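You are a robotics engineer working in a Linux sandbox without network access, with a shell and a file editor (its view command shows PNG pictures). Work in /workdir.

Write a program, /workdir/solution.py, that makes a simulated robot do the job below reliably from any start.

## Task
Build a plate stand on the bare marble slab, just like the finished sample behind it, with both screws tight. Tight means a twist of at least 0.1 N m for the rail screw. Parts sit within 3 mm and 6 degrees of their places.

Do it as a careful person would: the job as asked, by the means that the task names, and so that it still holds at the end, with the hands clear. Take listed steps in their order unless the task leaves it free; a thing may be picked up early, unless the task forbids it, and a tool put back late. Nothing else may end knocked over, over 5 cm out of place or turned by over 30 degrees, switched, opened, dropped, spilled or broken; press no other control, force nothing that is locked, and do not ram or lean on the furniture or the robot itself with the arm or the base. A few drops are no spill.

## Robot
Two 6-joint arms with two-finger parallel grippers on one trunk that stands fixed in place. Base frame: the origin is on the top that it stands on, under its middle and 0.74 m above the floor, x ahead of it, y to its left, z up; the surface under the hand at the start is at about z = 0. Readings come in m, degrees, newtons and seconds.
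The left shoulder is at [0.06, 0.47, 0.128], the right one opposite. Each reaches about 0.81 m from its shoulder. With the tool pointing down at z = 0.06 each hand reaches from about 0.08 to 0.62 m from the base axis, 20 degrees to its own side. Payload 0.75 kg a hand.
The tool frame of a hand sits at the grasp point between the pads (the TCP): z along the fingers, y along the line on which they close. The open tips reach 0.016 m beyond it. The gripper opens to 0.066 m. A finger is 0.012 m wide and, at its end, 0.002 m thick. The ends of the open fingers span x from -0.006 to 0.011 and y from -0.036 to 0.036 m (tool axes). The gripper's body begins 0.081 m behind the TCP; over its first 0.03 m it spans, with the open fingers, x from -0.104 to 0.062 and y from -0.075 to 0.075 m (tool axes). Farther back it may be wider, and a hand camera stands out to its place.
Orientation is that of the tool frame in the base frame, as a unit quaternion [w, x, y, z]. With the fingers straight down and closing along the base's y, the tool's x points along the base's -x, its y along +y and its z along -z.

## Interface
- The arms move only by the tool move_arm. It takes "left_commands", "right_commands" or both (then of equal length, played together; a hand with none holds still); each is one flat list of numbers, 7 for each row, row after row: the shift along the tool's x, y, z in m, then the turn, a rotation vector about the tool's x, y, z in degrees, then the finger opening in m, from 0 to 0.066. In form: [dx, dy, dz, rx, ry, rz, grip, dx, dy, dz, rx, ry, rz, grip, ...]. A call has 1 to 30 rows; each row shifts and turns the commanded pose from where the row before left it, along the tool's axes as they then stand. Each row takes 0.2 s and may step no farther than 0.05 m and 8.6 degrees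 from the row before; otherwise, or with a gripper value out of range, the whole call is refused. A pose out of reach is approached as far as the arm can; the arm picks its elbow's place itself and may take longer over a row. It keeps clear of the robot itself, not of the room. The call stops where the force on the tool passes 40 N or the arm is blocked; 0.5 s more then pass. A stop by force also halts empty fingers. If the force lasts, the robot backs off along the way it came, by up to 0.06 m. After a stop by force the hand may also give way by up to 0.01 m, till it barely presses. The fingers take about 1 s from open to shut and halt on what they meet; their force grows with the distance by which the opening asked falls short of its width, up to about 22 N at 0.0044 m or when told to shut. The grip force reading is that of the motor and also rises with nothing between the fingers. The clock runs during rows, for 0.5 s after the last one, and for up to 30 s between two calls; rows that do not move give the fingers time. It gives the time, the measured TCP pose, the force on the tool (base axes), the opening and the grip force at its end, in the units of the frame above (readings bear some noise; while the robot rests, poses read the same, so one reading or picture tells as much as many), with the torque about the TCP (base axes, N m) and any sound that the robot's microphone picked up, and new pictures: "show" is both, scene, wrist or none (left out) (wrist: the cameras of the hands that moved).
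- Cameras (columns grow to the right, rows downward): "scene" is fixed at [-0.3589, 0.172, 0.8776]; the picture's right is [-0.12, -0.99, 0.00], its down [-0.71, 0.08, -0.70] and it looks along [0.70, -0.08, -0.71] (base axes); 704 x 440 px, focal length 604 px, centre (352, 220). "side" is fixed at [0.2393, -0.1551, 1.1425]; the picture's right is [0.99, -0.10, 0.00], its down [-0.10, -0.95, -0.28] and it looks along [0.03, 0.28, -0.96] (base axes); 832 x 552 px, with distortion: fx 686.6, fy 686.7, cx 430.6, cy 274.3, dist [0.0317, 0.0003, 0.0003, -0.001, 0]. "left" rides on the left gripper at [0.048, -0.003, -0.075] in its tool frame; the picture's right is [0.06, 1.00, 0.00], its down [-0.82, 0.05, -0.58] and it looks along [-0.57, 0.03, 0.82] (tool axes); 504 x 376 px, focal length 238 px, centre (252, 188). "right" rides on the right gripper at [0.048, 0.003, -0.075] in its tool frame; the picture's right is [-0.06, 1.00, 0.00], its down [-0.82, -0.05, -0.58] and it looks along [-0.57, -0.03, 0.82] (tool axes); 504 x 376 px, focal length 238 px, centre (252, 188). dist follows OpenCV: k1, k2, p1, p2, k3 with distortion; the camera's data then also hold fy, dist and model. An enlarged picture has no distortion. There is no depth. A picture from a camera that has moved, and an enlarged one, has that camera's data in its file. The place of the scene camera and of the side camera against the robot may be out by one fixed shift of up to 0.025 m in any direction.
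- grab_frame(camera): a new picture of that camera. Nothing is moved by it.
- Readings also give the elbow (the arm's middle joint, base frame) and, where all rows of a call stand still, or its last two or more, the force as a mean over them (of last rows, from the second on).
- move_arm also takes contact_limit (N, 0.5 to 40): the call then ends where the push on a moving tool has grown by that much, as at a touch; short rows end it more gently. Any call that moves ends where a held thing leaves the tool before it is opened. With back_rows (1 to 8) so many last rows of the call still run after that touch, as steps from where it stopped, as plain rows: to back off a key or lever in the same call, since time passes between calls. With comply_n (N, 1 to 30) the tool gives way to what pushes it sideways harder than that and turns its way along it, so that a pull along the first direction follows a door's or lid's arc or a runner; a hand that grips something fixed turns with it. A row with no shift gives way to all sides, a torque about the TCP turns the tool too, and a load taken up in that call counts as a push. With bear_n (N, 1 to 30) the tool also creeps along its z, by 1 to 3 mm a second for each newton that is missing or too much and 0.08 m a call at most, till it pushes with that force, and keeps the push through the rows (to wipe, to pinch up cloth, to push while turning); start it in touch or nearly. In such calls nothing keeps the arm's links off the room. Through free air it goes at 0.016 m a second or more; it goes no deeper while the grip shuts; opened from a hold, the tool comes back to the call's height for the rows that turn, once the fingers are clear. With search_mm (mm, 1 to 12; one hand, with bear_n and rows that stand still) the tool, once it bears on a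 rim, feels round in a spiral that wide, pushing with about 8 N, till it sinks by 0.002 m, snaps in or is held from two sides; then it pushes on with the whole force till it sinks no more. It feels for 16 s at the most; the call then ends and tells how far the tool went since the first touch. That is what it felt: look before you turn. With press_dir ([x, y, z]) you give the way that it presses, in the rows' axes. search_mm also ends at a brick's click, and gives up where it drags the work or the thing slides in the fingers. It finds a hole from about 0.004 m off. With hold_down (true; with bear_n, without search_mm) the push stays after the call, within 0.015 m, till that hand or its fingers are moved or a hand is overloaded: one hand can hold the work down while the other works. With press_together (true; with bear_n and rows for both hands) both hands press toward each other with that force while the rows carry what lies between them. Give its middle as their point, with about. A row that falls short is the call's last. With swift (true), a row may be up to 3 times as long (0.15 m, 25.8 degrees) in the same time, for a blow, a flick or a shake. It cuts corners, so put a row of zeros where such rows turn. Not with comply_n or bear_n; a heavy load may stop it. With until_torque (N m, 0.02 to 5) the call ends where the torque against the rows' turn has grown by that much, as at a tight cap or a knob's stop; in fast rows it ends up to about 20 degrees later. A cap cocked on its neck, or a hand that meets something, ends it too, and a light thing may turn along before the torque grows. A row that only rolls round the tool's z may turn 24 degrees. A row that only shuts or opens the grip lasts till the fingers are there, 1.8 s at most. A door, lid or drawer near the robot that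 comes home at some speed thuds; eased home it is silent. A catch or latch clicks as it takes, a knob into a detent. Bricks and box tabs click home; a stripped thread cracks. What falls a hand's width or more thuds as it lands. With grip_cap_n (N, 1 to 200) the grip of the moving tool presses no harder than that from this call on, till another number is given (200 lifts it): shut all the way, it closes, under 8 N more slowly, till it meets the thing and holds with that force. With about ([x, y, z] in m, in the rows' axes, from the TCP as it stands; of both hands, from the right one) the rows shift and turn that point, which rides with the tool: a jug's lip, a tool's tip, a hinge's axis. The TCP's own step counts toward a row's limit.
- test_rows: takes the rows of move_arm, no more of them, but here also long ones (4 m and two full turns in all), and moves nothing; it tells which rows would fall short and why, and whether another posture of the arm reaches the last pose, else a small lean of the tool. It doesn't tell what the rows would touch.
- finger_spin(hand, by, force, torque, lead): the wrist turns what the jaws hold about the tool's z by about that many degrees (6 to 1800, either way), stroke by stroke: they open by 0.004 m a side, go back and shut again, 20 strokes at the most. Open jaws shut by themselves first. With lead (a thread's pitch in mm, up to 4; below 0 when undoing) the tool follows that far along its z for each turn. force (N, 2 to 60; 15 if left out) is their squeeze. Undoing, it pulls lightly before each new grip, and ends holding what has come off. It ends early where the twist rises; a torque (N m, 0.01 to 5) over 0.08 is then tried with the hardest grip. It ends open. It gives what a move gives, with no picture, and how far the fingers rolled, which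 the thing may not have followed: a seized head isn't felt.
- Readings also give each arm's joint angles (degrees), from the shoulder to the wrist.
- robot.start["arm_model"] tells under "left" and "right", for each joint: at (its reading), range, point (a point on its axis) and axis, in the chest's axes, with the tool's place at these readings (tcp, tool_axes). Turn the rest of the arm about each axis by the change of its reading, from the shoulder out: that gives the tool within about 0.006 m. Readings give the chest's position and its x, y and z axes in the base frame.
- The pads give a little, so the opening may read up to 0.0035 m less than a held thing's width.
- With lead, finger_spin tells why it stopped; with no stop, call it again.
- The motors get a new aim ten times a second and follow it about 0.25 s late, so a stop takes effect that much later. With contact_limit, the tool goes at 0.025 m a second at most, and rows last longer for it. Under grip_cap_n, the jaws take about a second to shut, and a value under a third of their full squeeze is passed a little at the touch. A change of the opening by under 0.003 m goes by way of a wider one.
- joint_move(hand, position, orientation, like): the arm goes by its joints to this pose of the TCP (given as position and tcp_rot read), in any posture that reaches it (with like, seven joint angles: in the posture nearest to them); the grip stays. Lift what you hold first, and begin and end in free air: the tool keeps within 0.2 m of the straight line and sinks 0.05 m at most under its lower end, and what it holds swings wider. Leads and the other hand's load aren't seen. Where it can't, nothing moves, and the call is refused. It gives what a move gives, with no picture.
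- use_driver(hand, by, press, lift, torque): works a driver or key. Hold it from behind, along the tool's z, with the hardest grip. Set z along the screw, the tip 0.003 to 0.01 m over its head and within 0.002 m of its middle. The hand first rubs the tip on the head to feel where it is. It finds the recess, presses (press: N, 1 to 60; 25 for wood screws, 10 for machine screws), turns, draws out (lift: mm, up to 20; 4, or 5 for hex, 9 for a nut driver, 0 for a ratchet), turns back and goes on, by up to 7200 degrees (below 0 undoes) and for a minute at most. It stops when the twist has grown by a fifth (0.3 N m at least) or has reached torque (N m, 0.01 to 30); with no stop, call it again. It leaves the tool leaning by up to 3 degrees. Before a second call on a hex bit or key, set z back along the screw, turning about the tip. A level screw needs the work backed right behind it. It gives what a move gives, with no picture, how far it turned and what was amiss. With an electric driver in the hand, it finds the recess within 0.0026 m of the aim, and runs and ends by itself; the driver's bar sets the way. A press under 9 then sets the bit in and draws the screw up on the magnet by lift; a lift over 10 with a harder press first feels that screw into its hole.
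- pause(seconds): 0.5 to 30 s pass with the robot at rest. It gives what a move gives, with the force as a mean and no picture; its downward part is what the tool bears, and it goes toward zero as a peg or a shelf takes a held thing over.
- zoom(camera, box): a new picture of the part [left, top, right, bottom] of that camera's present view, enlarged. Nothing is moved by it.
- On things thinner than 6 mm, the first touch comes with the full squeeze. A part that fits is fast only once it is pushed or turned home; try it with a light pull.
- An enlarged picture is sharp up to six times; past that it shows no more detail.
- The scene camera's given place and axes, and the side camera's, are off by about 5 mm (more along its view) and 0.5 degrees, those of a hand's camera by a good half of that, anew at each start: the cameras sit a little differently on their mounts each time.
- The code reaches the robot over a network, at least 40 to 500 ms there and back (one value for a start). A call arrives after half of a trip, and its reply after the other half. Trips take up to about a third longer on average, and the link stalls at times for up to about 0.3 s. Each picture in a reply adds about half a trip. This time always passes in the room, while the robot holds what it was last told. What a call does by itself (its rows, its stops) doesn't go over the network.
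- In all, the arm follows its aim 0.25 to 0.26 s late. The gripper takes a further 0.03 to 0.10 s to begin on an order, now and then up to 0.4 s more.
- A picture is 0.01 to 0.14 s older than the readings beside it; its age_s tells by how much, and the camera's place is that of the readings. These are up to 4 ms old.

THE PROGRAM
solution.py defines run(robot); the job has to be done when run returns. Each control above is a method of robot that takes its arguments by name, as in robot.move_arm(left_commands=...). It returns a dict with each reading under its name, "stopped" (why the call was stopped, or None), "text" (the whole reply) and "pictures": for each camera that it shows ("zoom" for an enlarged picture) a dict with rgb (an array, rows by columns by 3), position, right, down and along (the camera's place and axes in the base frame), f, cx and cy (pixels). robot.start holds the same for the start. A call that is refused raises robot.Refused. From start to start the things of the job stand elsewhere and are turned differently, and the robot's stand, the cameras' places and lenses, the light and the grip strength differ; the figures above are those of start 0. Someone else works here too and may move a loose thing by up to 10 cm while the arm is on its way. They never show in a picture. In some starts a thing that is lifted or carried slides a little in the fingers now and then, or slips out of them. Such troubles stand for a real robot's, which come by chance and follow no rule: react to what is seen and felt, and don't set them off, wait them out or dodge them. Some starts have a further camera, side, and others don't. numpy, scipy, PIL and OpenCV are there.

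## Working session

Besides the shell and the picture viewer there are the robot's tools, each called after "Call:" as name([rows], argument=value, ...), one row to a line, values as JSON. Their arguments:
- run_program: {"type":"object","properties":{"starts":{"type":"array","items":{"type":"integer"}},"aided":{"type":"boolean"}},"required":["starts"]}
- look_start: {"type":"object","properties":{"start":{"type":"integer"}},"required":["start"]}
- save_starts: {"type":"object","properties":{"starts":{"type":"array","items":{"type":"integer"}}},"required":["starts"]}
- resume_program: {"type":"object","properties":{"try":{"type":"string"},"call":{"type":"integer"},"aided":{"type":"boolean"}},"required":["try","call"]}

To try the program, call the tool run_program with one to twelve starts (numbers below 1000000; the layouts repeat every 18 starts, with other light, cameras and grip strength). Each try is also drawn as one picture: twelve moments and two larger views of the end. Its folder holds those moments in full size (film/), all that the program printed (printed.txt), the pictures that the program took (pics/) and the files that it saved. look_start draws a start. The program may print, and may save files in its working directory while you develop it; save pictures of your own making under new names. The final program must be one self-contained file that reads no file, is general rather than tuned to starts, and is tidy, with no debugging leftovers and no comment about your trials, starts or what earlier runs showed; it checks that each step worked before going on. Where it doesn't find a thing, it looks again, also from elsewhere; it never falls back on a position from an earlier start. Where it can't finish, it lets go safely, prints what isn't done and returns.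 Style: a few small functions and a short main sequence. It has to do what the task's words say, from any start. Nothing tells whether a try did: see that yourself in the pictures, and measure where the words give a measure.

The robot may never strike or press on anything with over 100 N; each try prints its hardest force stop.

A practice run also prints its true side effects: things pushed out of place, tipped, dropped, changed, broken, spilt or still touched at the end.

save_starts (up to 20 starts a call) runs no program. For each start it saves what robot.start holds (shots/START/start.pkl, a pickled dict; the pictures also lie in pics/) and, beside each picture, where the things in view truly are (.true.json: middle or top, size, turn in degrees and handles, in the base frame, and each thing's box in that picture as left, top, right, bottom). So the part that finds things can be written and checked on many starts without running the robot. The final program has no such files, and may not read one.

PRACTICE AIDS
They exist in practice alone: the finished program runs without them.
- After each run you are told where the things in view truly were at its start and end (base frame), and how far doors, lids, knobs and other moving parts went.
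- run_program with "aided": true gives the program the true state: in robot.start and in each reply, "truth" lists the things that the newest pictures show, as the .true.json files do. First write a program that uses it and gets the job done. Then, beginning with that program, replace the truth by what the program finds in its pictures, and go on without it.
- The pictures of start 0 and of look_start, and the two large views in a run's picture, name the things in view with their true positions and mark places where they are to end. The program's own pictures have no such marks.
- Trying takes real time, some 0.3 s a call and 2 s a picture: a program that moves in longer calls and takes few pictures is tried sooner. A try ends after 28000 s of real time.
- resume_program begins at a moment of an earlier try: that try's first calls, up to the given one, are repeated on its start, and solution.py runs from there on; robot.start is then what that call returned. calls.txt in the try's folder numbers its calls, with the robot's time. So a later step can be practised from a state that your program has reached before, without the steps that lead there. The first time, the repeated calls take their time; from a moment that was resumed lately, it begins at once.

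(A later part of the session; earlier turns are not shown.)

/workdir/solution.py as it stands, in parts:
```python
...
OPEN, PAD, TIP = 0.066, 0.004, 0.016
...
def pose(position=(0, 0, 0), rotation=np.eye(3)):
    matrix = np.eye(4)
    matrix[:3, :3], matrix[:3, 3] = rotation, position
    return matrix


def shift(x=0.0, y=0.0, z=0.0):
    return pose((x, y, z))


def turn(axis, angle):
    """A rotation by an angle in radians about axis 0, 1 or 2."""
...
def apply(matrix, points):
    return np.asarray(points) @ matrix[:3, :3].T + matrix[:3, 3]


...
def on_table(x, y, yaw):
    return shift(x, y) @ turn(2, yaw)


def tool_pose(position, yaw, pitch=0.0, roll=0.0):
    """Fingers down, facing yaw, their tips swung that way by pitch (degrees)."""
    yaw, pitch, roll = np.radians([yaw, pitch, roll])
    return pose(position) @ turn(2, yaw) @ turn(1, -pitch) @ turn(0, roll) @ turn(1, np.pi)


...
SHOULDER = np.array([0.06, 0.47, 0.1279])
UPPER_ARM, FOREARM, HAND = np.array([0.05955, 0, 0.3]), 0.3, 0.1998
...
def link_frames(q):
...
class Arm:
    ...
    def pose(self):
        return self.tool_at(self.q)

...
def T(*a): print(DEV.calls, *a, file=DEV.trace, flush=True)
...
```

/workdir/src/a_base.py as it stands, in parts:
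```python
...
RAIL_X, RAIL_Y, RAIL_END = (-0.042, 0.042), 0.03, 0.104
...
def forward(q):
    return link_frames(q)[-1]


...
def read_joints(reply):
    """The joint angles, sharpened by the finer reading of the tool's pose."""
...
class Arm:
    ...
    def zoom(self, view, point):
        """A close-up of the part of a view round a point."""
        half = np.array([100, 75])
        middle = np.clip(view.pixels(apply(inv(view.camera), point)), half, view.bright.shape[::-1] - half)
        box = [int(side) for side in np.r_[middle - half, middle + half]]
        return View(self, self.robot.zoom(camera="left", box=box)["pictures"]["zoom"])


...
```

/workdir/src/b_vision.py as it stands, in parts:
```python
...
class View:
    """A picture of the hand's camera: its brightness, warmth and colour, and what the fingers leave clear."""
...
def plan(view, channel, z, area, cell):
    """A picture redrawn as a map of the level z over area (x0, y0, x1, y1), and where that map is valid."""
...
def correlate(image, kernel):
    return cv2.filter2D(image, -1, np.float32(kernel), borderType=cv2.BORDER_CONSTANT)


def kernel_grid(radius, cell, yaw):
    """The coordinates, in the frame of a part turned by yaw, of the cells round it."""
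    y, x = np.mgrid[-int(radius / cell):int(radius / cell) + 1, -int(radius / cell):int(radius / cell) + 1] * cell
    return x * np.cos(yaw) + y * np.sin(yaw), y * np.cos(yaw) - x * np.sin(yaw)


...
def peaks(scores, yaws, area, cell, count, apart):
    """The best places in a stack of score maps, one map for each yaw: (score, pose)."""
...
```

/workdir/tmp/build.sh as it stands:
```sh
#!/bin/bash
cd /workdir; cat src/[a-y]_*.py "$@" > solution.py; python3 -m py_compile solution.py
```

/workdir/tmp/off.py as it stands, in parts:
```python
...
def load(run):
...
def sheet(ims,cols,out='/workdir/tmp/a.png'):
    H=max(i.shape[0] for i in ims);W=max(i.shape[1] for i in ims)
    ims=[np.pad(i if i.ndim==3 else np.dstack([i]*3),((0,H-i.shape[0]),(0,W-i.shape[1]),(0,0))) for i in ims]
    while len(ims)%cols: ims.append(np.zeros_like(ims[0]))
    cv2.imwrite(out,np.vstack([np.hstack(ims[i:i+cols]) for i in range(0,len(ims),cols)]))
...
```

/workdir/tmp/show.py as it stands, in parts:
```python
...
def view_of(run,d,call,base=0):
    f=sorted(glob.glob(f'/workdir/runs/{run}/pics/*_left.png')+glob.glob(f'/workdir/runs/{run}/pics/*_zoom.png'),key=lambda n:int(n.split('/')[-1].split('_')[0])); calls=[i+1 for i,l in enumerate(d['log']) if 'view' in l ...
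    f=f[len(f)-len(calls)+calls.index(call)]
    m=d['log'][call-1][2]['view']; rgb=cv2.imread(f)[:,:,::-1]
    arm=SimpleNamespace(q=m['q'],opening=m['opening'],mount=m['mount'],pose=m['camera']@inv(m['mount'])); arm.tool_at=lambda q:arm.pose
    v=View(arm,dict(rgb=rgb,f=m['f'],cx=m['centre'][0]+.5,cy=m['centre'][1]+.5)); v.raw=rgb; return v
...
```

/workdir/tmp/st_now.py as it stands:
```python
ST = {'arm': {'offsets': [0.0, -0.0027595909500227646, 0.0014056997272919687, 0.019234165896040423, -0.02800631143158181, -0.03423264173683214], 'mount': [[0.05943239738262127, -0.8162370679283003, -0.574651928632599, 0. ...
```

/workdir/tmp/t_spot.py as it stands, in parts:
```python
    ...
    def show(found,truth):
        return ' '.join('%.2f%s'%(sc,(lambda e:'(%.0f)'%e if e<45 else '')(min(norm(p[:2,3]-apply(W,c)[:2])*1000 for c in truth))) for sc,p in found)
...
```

```bash
cd /workdir; grep -v "zoom 2" runs/032_start7/trace.txt | cut -c1-260
```

```text
1 y0 -44.66436726956163
3 down tip [ 0.6  0.2 -4.1] q5 158 Fz 4.8 Mz 0.05 op 33.2 
6 turned tip [-0.4  2.  -5.8] q5 -152 Fz 4.9 Mz 0.03 op 33.2 z[12. 44.] tilt 0 yaw -86.0
10 down tip [ 0.7  0.6 -4.8] q5 158 Fz 3.8 Mz 0.01 op 33.2 
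13 turned tip [-0.2  2.5 -6.6] q5 -152 Fz 8.9 Mz 0.01 op 33.2 z[11. 43.] tilt 0 yaw 4.0
17 down tip [ 0.6  0.9 -5.3] q5 159 Fz 4.4 Mz 0.0 op 33.2 
20 turned tip [-0.3  2.2 -7.2] q5 -151 Fz 5.7 Mz 0.02 op 33.2 z[10. 42.] tilt 0 yaw 94.0
24 down tip [ 0.2  0.8 -5.6] q5 158 Fz 3.5 Mz -0.01 op 33.2 
25 step tip [ 1.2  1.  -6.3] q5 147 Fz 5.1 Mz 0.01 op 33.2 
26 step tip [ 1.1  0.3 -6.5] q5 135 Fz 8.1 Mz -0.02 op 33.2 
27 step tip [ 0.9 -0.  -6.8] q5 123 Fz 2.4 Mz 0.02 op 33.2 
28 step tip [ 0.8 -0.7 -7.5] q5 111 Fz 6.0 Mz 0.02 op 33.2 
29 step tip [ 0.5 -1.2 -7.4] q5 99 Fz 1.9 Mz -0.02 op 33.2 
30 step tip [ 0.3 -1.6 -7.2] q5 87 Fz 5.6 Mz 0.02 op 33.2 
31 step tip [-0.3 -1.6 -7.5] q5 74 Fz 5.7 Mz -0.02 op 33.2 
32 step tip [-1.2 -1.7 -7.4] q5 62 Fz -2.7 Mz 0.02 op 33.2 
33 step tip [-2.1 -1.9 -7.3] q5 50 Fz 3.2 Mz -0.01 op 33.2 
34 step tip [-2.2 -1.7 -7.6] q5 38 Fz -0.9 Mz 0.04 op 33.2 
35 step tip [-2.5 -1.7 -7.3] q5 25 Fz 0.2 Mz 0.0 op 33.2 
36 step tip [-3.  -1.  -7.5] q5 14 Fz 0.3 Mz 0.05 op 33.2 
37 step tip [-3.2 -1.1 -7.4] q5 2 Fz -3.5 Mz -0.01 op 33.2 
38 step tip [-3.3 -0.4 -7.4] q5 -10 Fz -3.0 Mz 0.03 op 33.2 
39 step tip [-3.3 -0.5 -7.5] q5 -23 Fz -3.2 Mz -0.03 op 33.2 
40 step tip [-3.2 -0.2 -7.6] q5 -34 Fz -0.5 Mz 0.01 op 33.2 
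41 step tip [-3.4 -0.1 -7.5] q5 -46 Fz -2.6 Mz 0.02 op 33.2 
42 step tip [-3.3  0.3 -7.7] q5 -58 Fz -2.5 Mz 0.05 op 33.2 
44 step tip [-3.1  0.3 -7.5] q5 -70 Fz -2.0 Mz 0.14 op 33.2 z[10. 42.] tilt 0 yaw -93.0
46 step tip [-3.2  0.6 -7.5] q5 -73 Fz -0.4 Mz 0.18 op 33.2 z[10. 42.] tilt 0 yaw -96.0
48 step tip [-3.   1.1 -7.7] q5 -78 Fz -5.8 Mz 0.13 op 33.2 z[10. 42.] tilt 0 yaw -101.0
50 step tip [-2.8  1.1 -7.8] q5 -81 Fz 8.3 Mz 0.33 op 33.2 z[10. 42.] tilt 0 yaw -104.0
52 step tip [-2.6  1.2 -7.7] q5 -85 Fz -0.3 Mz 0.31 op 33.2 z[10. 42.] tilt 0 yaw -108.0
54 step tip [-2.1  1.2 -7.7] q5 -89 Fz 1.8 Mz 0.27 op 33.2 z[10. 42.] tilt 0 yaw -112.0
56 step tip [-1.8  1.6 -7.7] q5 -93 Fz 0.7 Mz 0.32 op 33.2 z[10. 42.] tilt 0 yaw -116.0
58 step tip [-1.5  1.7 -7.7] q5 -97 Fz 0.0 Mz 0.36 op 33.2 z[10. 42.] tilt 0 yaw -120.0
60 step tip [-1.5  1.7 -7.5] q5 -100 Fz -7.9 Mz 0.4 op 33.2 z[10. 42.] tilt 0 yaw -123.0
62 step tip [-1.4  1.9 -7.5] q5 -104 Fz -0.3 Mz 0.44 op 33.2 z[10. 42.] tilt 0 yaw -127.0
64 step tip [-0.9  1.7 -7.5] q5 -108 Fz -2.4 Mz 0.47 op 33.2 z[10. 42.] tilt 0 yaw -130.0
66 step tip [-0.7  1.8 -7.5] q5 -111 Fz 3.0 Mz 0.59 op 33.2 z[10. 42.] tilt 0 yaw -134.0
68 step tip [-0.4  2.  -7.4] q5 -115 Fz 2.2 Mz 0.6 op 33.2 z[10. 42.] tilt 0 yaw -137.0
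70 step tip [-0.7  1.8 -7.2] q5 -118 Fz -5.7 Mz 0.79 op 33.2 z[10. 42.] tilt 0 yaw -139.0
72 step tip [ 0.1  2.1 -6.7] q5 -126 Fz 0.1 Mz -0.02 op 33.2 z[10. 42.] tilt 0 yaw -139.0
74 step tip [ 0.4  1.8 -6.7] q5 -130 Fz -1.6 Mz -0.01 op 33.2 z[10. 42.] tilt 0 yaw -139.0
76 lifted tip [-0.5 -0.6  1.1] q5 -127 Fz -5.2 Mz -0.04 op 33.2 z[10. 42.] tilt 0 yaw -139.0
```

```bash
cd /workdir; cat > tmp/an26.py <<'EOF'
import cv2,numpy as np,glob
fs=['runs/029_start7/pics/307_zoom.png','runs/029_start7/pics/310_zoom.png','runs/029_start7/pics/313_zoom.png','runs/029_start7/pics/317_zoom.png']+sorted(glob.glob('runs/030_start7/pics/*zoom.png'))[:3]+sorted(glob.glob('runs/032_start7/pics/*zoom.png'))[:1]
ims=[cv2.resize(cv2.imread(f)[140:260,208:308],None,fx=3.6,fy=3.6,interpolation=cv2.INTER_CUBIC) for f in fs]
cv2.imwrite('tmp/a.png',np.vstack([np.hstack(ims[:4]),np.hstack(ims[4:8])]))
EOF
python3 tmp/an26.py
```

```text
(no output)
```

View /workdir/tmp/a.png

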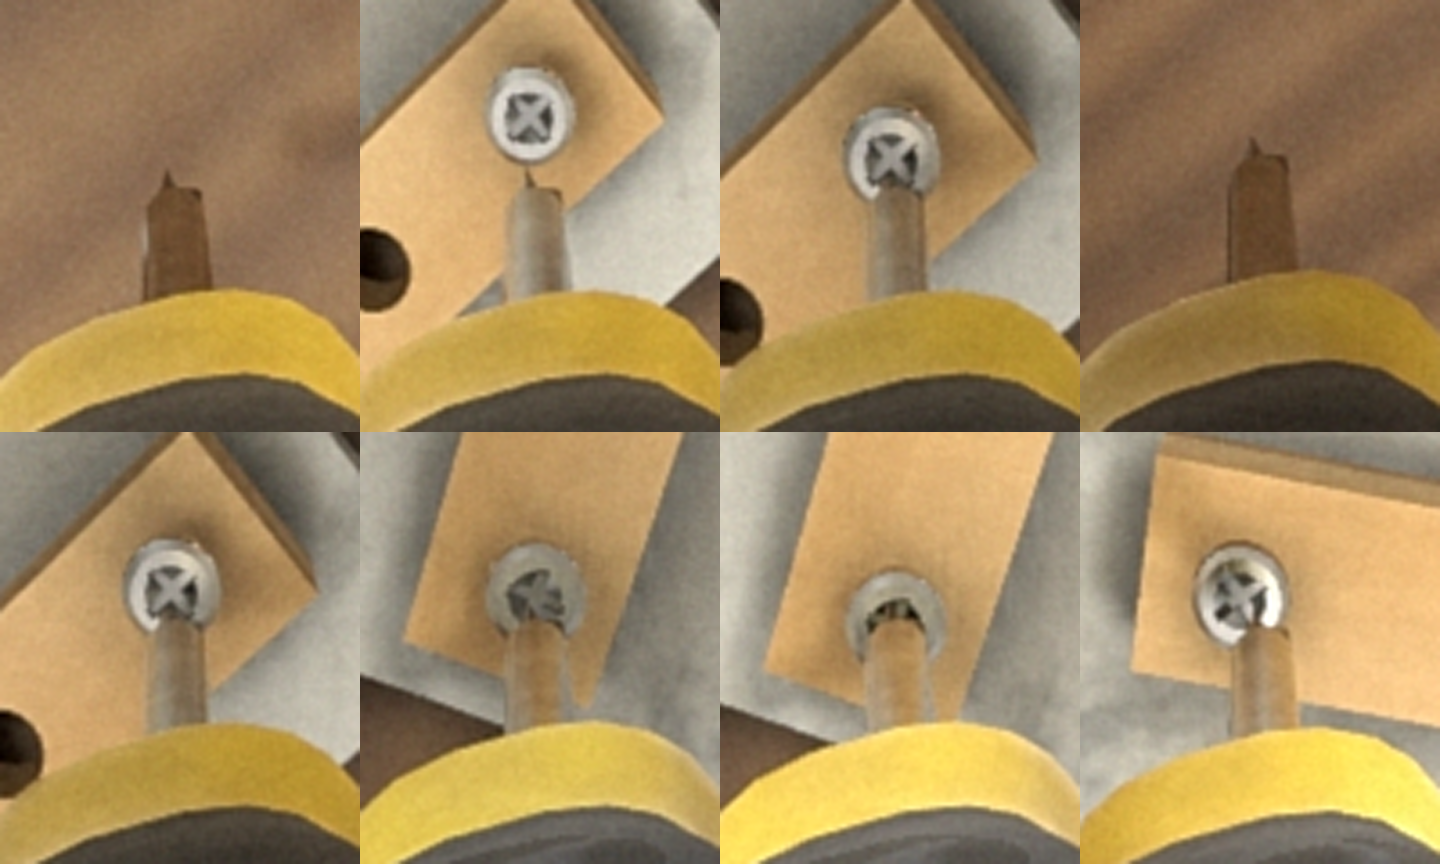

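```bash
cd /workdir; tmp/build.sh; cat > tmp/drv6.py <<'EOF'
import pickle,sys
exec(open('solution.py').read())
D=pickle.load(open('tmp/drivers.pkl','rb')); print(type(D), list(D.items())[:2] if isinstance(D,dict) else D[:2])
EOF
python3 tmp/drv6.py; cat tmp/drv5.py | head -50; cat tmp/off.py
```

```text
<class 'dict'> [(0, ((0.35, 0), array([ 0.51987546, -0.1911928 ]), np.float64(1.8311871276326204))), (1, ((0.35, 0), array([ 0.52425994, -0.15190824]), np.float64(1.432534945614719)))]
import sys; sys.argv=['x']
exec(open('/workdir/tmp/show.py').read().split("if __name__")[0])
# butt end and collar centre read from the rectified side pictures by colour
out={}
for s in range(18):
    st=pickle.load(open(f'shots/{s}/start.pkl','rb')); p=st['pictures']['side']
    cell=0.001; x0,x1,y0,y1=0.1,0.72,-0.35,0.3
    xs,ys=np.meshgrid(np.arange(x0,x1,cell),np.arange(y0,y1,cell))
    L=np.stack([xs,ys,0*xs+0.018],-1).reshape(-1,3)-np.array(p['position']); L=L@np.array([p['right'],p['down'],p['along']]).T
    K=np.array([[p['f'],0,p['cx']-.5],[0,p.get('fy',p['f']),p['cy']-.5],[0,0,1]]); uv=cv2.projectPoints(L,np.zeros(3),np.zeros(3),K,np.array(p.get('dist',[0]*5),float))[0].reshape(*xs.shape,2)
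    im=cv2.remap(p['rgb'],np.float32(uv[...,0]),np.float32(uv[...,1]),cv2.INTER_LINEAR); hsv=cv2.cvtColor(im,cv2.COLOR_RGB2HSV)
    sl={9:(.25,.05),13:(.25,0)}.get(s,(.35,0))
    m=(hsv[...,0]>19)&(hsv[...,0]<32)&(hsv[...,1]>110)&(hsv[...,2]>70); 
    ring=m&(np.hypot(xs-sl[0],ys-sl[1]+.1213)<.055); off=np.array([xs[ring].max()+xs[ring].min(),ys[ring].max()+ys[ring].min()])/2-[sl[0],sl[1]-.1213] if ring.sum()>200 and np.ptp(xs[ring])>.05 and np.ptp(ys[ring])>.05 else np.zeros(2)
    m=cv2.morphologyEx(np.uint8(m&(xs>sl[0]+.085)&(xs<sl[0]+.23)),cv2.MORPH_OPEN,np.ones((7,7))); n,lab,stt,c=cv2.connectedComponentsWithStats(m)
    b=sorted([(x0+c[i][0]*cell-off[0],y0+c[i][1]*cell-off[1]) for i in np.argsort(-stt[1:,4])[:2]+1],key=lambda q:-q[1])
    if len(b)<2: print(s,b); continue
    d=np.subtract(b[0],b[1]); a=d/norm(d); tip=np.array(b[0])-a*.194
    out[s]=(sl,tip,np.arctan2(a[1],a[0])); print(s,'butt',np.round(b[0],3),'len %.3f'%norm(d),'yaw %.0f'%(np.degrees(out[s][2])-180),'off',(off*1000).round())
out[7]=((.35,0),np.array([.483,-.245]),np.radians(89))
pickle.dump(out,open('tmp/drivers.pkl','wb'))
for s,(sl,tip,yaw) in sorted(out.items()):
    D=on_table(*tip,yaw)@shift(z=.005)@turn(1,np.pi/2-.061); r=[]
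    for zg,p,roll,mis in ((.17,45,0,0),(.185,48,0,0),(.175,45,15,0),(.175,45,0,15),(.175,45,0,30),(.175,45,15,15)):
        c=apply(D,(0,0,zg)); T=pose(c)@turn(2,yaw+np.pi+np.radians(mis))@turn(0,np.radians(roll))@tool_pose((0,0,0),0,p)@shift(-PAD,0,-.005)
        r.append(norm(T[:3,3]-HAND*T[:3,2]-SHOULDER))
    print(s,np.round(np.array(r)*1000))
import sys,pickle; sys.path.insert(0,'/workdir')
import numpy as np,cv2
exec(open('/workdir/src/a_base.py').read())
import glob
for f in sorted(glob.glob('/workdir/src/[b-y]_*.py')): exec(compile(open(f).read(),f,'exec'))
np.set_printoptions(suppress=True,linewidth=200,precision=2)
Arm.anchor=lambda s:None
def load(run):
    d=pickle.load(open(f'/workdir/runs/{run}/log.pkl','rb'))
    class R: start=d['start']
    arm=Arm(R); arm.nominal=arm.mount; views=[]
    for i,(n,k,r) in enumerate(d['log']):
        if 'left_position' in r: arm.take(r)
        if 'left' in r.get('pictures',{}):
            v=View(arm,r['pictures']['left']); v.raw=r['pictures']['left']['rgb']; v.truth=r.get('truth'); v.i=i+1; v.opening=arm.opening; views.append(v)
    if d.get('offsets') is not None: arm.offsets,arm.mount,arm.stand=d['offsets'],d['mount'],d.get('stand',np.eye(4))
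    return d,arm,views
def draw(v,placed=None,model=None,k=2,im=None,col=None,gamma=1):
    if im is None: im=cv2.resize((255*(v.raw[:,:,::-1]/255.)**gamma).astype('u1'),None,fx=k,fy=k,interpolation=cv2.INTER_CUBIC)
    if model is None: return im
    E=model(inv(placed)[:3,3]); vis,found,seen,n=find_edges(v,placed,E,2)
    at=v.pixels(apply(placed,E[:,:3])); good=found&(norm(seen-at,axis=1)<1)
    for p,a,g in zip((at+.5)*k-.5,vis,good):
        if abs(p).max()<4000: cv2.circle(im,tuple((p*8).astype(int)),9,col or ((0,255,0) if g else (0,0,255) if a else (255,0,0)),-1,cv2.LINE_AA,3)
    return im
def sheet(ims,cols,out='/workdir/tmp/a.png'):
    H=max(i.shape[0] for i in ims);W=max(i.shape[1] for i in ims)
    ims=[np.pad(i if i.ndim==3 else np.dstack([i]*3),((0,H-i.shape[0]),(0,W-i.shape[1]),(0,0))) for i in ims]
    while len(ims)%cols: ims.append(np.zeros_like(ims[0]))
    cv2.imwrite(out,np.vstack([np.hstack(ims[i:i+cols]) for i in range(0,len(ims),cols)]))
def commands(d):
    t=read_tool(d['start']); C=tool_pose(t[:3,3]+[0,0,.004],0); out=[]
    global JOINT_LOW
    JOINT_LOW=JOINT_LOW-.3
    for n,k,r in d['log']:
        if n=='move_arm' and 'left_commands' in k:
            for x in np.reshape(k['left_commands'],(-1,7)): C=C@from_vector(np.r_[x[:3],np.radians(x[3:6])])
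        if n=='joint_move': w,x,y,z=k['orientation']; C=pose(k['position'],Rotation.from_quat([x,y,z,w]).as_matrix())
        out.append(C)
    return out
def load7(s):
    d,arm,views=load(f'007_start{s}'); arm.offsets,arm.mount,arm.stand,slab=pickle.load(open('/workdir/tmp/cal8.pkl','rb'))[s]
    return d,arm,views,slab
def vec(M): e=to_vector(M); return np.r_[e[:3]*1000,np.degrees(e[3:])].round(2)
def bundle(V,make,x,scale,reaches=(4,3,2,2)):
    """make(x,eye)->edges in world; fits x over views"""
    x=np.array(x,float)
    for reach in reaches:
        rows=[]
        for v in V:
            C=v.camera; eye=C[:3,3]; E=make(x,eye); vis,fo,seen,n=find_edges(v,inv(C),E,reach)
            if fo.sum()>5: rows.append((v,inv(C),eye,len(E),fo,seen[fo],n[fo]))
        def err(x):
            out=[]
            for v,P,eye,N,fo,seen,n in rows:
                E=make(x,eye); out.append(((v.pixels(apply(P,E[fo,:3]))-seen)*n).sum(1))
            return np.concatenate(out)
        x=least_squares(err,x,loss='cauchy',f_scale=.4,x_scale=scale,diff_step=None).x
    return x,err(x)
```

```bash
cd /workdir; cat > tmp/drv6.py <<'EOF'
import pickle,sys
exec(open('solution.py').read())
np.set_printoptions(suppress=True,linewidth=200,precision=0)
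D=pickle.load(open('tmp/drivers.pkl','rb'))
q=np.array([0,0.5,np.radians(34),0,1,0]); f=link_frames(q); print('limit',norm(f[4][:3,3]-SHOULDER))
for a in (30,26,22): q[2]=np.radians(a); f=link_frames(q); print(a,norm(f[4][:3,3]-SHOULDER))
for s,(sl,tip,yaw) in sorted(D.items()):
    M=on_table(*tip,yaw)@shift(z=.005)@turn(1,np.pi/2-.061); r=[]
    for zg,p,roll,mis in ((.162,42,0,0),(.175,42,0,0),(.175,45,0,0),(.175,45,-10,0),(.175,45,10,0),(.175,45,20,0),(.175,45,0,10),(.175,45,0,20),(.175,45,0,30),(.175,45,0,45),(.175,45,0,60)):
        c=apply(M,(0,0,zg)); T=pose(c)@turn(2,yaw+np.pi+np.radians(mis))@turn(0,np.radians(roll))@tool_pose((0,0,0),0,p)@shift(-PAD,0,-.007)
        r.append(norm(T[:3,3]-HAND*T[:3,2]-SHOULDER))
    print('%2d'%s,sl,(apply(M,(0,0,.175))[:2]-sl)*1000,(tip-sl)*1000,'yaw %.0f'%(np.degrees(yaw)-90),np.round(np.array(r)*1000))
EOF
python3 tmp/drv6.py
```

```text
limit 0.5939300699585073
30 0.597742231385067
26 0.6008262077411602
22 0.6031782405763426
 0 (0.35, 0) [125. -22.] [ 170. -191.] yaw 15 [537. 526. 519. 533. 506. 493. 508. 503. 502. 513. 534.]
 1 (0.35, 0) [198.  21.] [ 174. -152.] yaw -8 [604. 598. 595. 618. 571. 548. 573. 554. 538. 524. 522.]
 2 (0.35, 0) [131. -28.] [ 167. -199.] yaw 12 [549. 538. 531. 546. 517. 503. 519. 512. 510. 518. 537.]
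 3 (0.35, 0) [175.  52.] [ 172. -123.] yaw -1 [555. 548. 544. 567. 521. 500. 524. 507. 494. 484. 487.]
 4 (0.35, 0) [119. -24.] [ 110. -199.] yaw -3 [560. 552. 546. 567. 526. 506. 528. 514. 504. 500. 508.]
 5 (0.35, 0) [139.   9.] [ 126. -165.] yaw -4 [556. 549. 544. 566. 522. 501. 524. 508. 496. 488. 492.]
 6 (0.35, 0) [161. -20.] [ 140. -193.] yaw -7 [595. 588. 584. 606. 561. 540. 564. 547. 534. 524. 527.]
 7 (0.35, 0) [136. -70.] [ 133. -245.] yaw -1 [600. 591. 585. 605. 566. 548. 569. 556. 548. 547. 558.]
 8 (0.35, 0) [164.  23.] [ 129. -148.] yaw -11 [581. 577. 573. 597. 549. 525. 551. 531. 515. 499. 496.]
 9 (0.25, 0.05) [144.  80.] [178. -91.] yaw 11 [382. 373. 367. 385. 349. 332. 351. 340. 335. 339. 356.]
10 (0.35, 0) [202.  89.] [183. -85.] yaw -6 [570. 566. 562. 587. 538. 514. 540. 519. 503. 486. 481.]
11 (0.35, 0) [195.  72.] [ 165. -100.] yaw -10 [578. 574. 571. 596. 546. 522. 548. 527. 510. 492. 485.]
12 (0.35, 0) [195. -20.] [ 145. -187.] yaw -17 [641. 637. 634. 659. 610. 586. 611. 591. 573. 555. 547.]
13 (0.25, 0) [107. -44.] [ 174. -205.] yaw 22 [475. 462. 453. 458. 449. 447. 452. 456. 466. 489. 520.]
14 (0.35, 0) [181.   3.] [  94. -148.] yaw -30 [644. 643. 642. 668. 616. 591. 617. 594. 572. 545. 527.]
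15 (0.35, 0) [143. -41.] [ 139. -216.] yaw -1 [586. 578. 572. 592. 552. 533. 554. 541. 532. 528. 537.]
16 (0.35, 0) [112.  86.] [176. -77.] yaw 21 [450. 439. 431. 446. 418. 405. 420. 415. 415. 426. 448.]
17 (0.35, 0) [186.  56.] [ 167. -117.] yaw -6 [571. 566. 562. 586. 539. 515. 540. 521. 506. 492. 489.]
```

```bash
cd /workdir; cat > tmp/an27.py <<'EOF'
import sys; sys.argv=['x']
exec(open('/workdir/tmp/show.py').read().split("if __name__")[0])
exec(open('tmp/st_now.py').read()); off=np.array(ST['arm']['offsets']); stand=np.array(ST['arm']['stand']); mount=np.array(ST['arm']['mount'])
d=pickle.load(open('runs/032_start7/log.pkl','rb'))
P=[stand@forward(read_joints(d['log'][c-1][2])+off) for c in list(range(28,43))+list(range(43,68,2))+[5,12,19]]
A=np.vstack([np.c_[p[:2,:2],-np.eye(2)] for p in P]); b=np.concatenate([-p[:2,3]-p[:2,2]*.170 for p in P]); x=np.linalg.lstsq(A,b,rcond=None)[0]
print('tip',x[:2]*1000,'screw',x[2:]*1000,'res',(A@x-b).std()*1000)
th=ST['things']; S=np.array(th[0][1]); print('model screw',apply(S@np.array(th[3][1]),(0,RAIL_END,0))*1000)
def tip_map(views,length):
    area,cell=(-0.03,-0.03,0.03,0.03),0.00025
    ms=[]
    for v in views:
        w=copy(v); w.arm=SimpleNamespace(tool_at=lambda q:np.eye(4),mount=v.arm.mount)
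        ms.append(plan(w,np.log(v.bright+.01),length,area,cell)[0])
    m=np.mean(ms,0); x,y=kernel_grid(0.01,cell,0); x=x+0.0025
    beyond=np.hypot(np.maximum(x,0),y)-0.0027; ins=beyond<-0.0004; ring=(beyond>0.0005)&(beyond<0.002)
    mean=lambda p:correlate(m,p/p.sum())
    c=np.array([mean(ring&p)-mean(ins&p) for p in ((x<0)&(y<0),(x<0)&(y>0),x>abs(y)*.7)])
    sc=c.min(0)+c.mean(0); sc[:45]=sc[-45:]=0; sc[:,:45]=sc[:,-45:]=0
    return m,sc,peaks([sc],[0],area,cell,3,0.004)
d=pickle.load(open('runs/029_start7/log.pkl','rb')); ims=[]
for calls in ([4],[7],[13],[17],[4,13,17]):
    vs=[view_of('029_start7',d,c) for c in calls if 'view' in d['log'][c-1][2]] if False else None
    vs=[]
    for c in calls:
        f={4:'307',7:'310',13:'317',17:'322'}[c]; m=d['log'][c-1][2]['view']
        arm=SimpleNamespace(q=m['q'],opening=m['opening'],mount=m['mount'],pose=m['camera']@inv(m['mount'])); arm.tool_at=lambda q,a=arm:a.pose
        vs.append(View(arm,dict(rgb=cv2.imread(f'runs/029_start7/pics/{f}_zoom.png')[:,:,::-1],f=m['f'],cx=m['centre'][0]+.5,cy=m['centre'][1]+.5)))
    m,sc,pk=tip_map(vs,0.170); print(calls,[('%.2f'%s,p[:2,3]*1000) for s,p in pk])
    ims.append(np.vstack([np.uint8(np.clip((m-np.median(m))*150+128,0,255)),np.uint8(np.clip(sc*300,0,255))]))
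sheet(ims,5)
EOF
python3 tmp/an27.py
```

```text
tip [-3.49 -2.97] screw [394.91 130.88] res 0.39617746270636955
model screw [395.93 130.9   18.16]
[4] [('1.22', array([-3.25, -3.5 ])), ('0.45', array([ 1., -4.])), ('0.45', array([-7.25, -3.25]))]
[7] [('1.00', array([-3.75, -2.5 ])), ('0.80', array([16.5,  5. ])), ('0.77', array([16.75, 18.5 ]))]
[13] [('0.91', array([ 0.25, -3.75])), ('0.47', array([ 4.25, -3.25])), ('0.29', array([-5.25, -3.  ]))]
[17] [('1.26', array([ 1.25, -3.5 ])), ('0.58', array([-2.75, -2.5 ])), ('0.31', array([-6.75, -2.75]))]
[4, 13, 17] [('1.00', array([ 0.5, -3.5])), ('0.61', array([-3.5, -3. ])), ('0.33', array([ 4.5 , -3.25]))]
```

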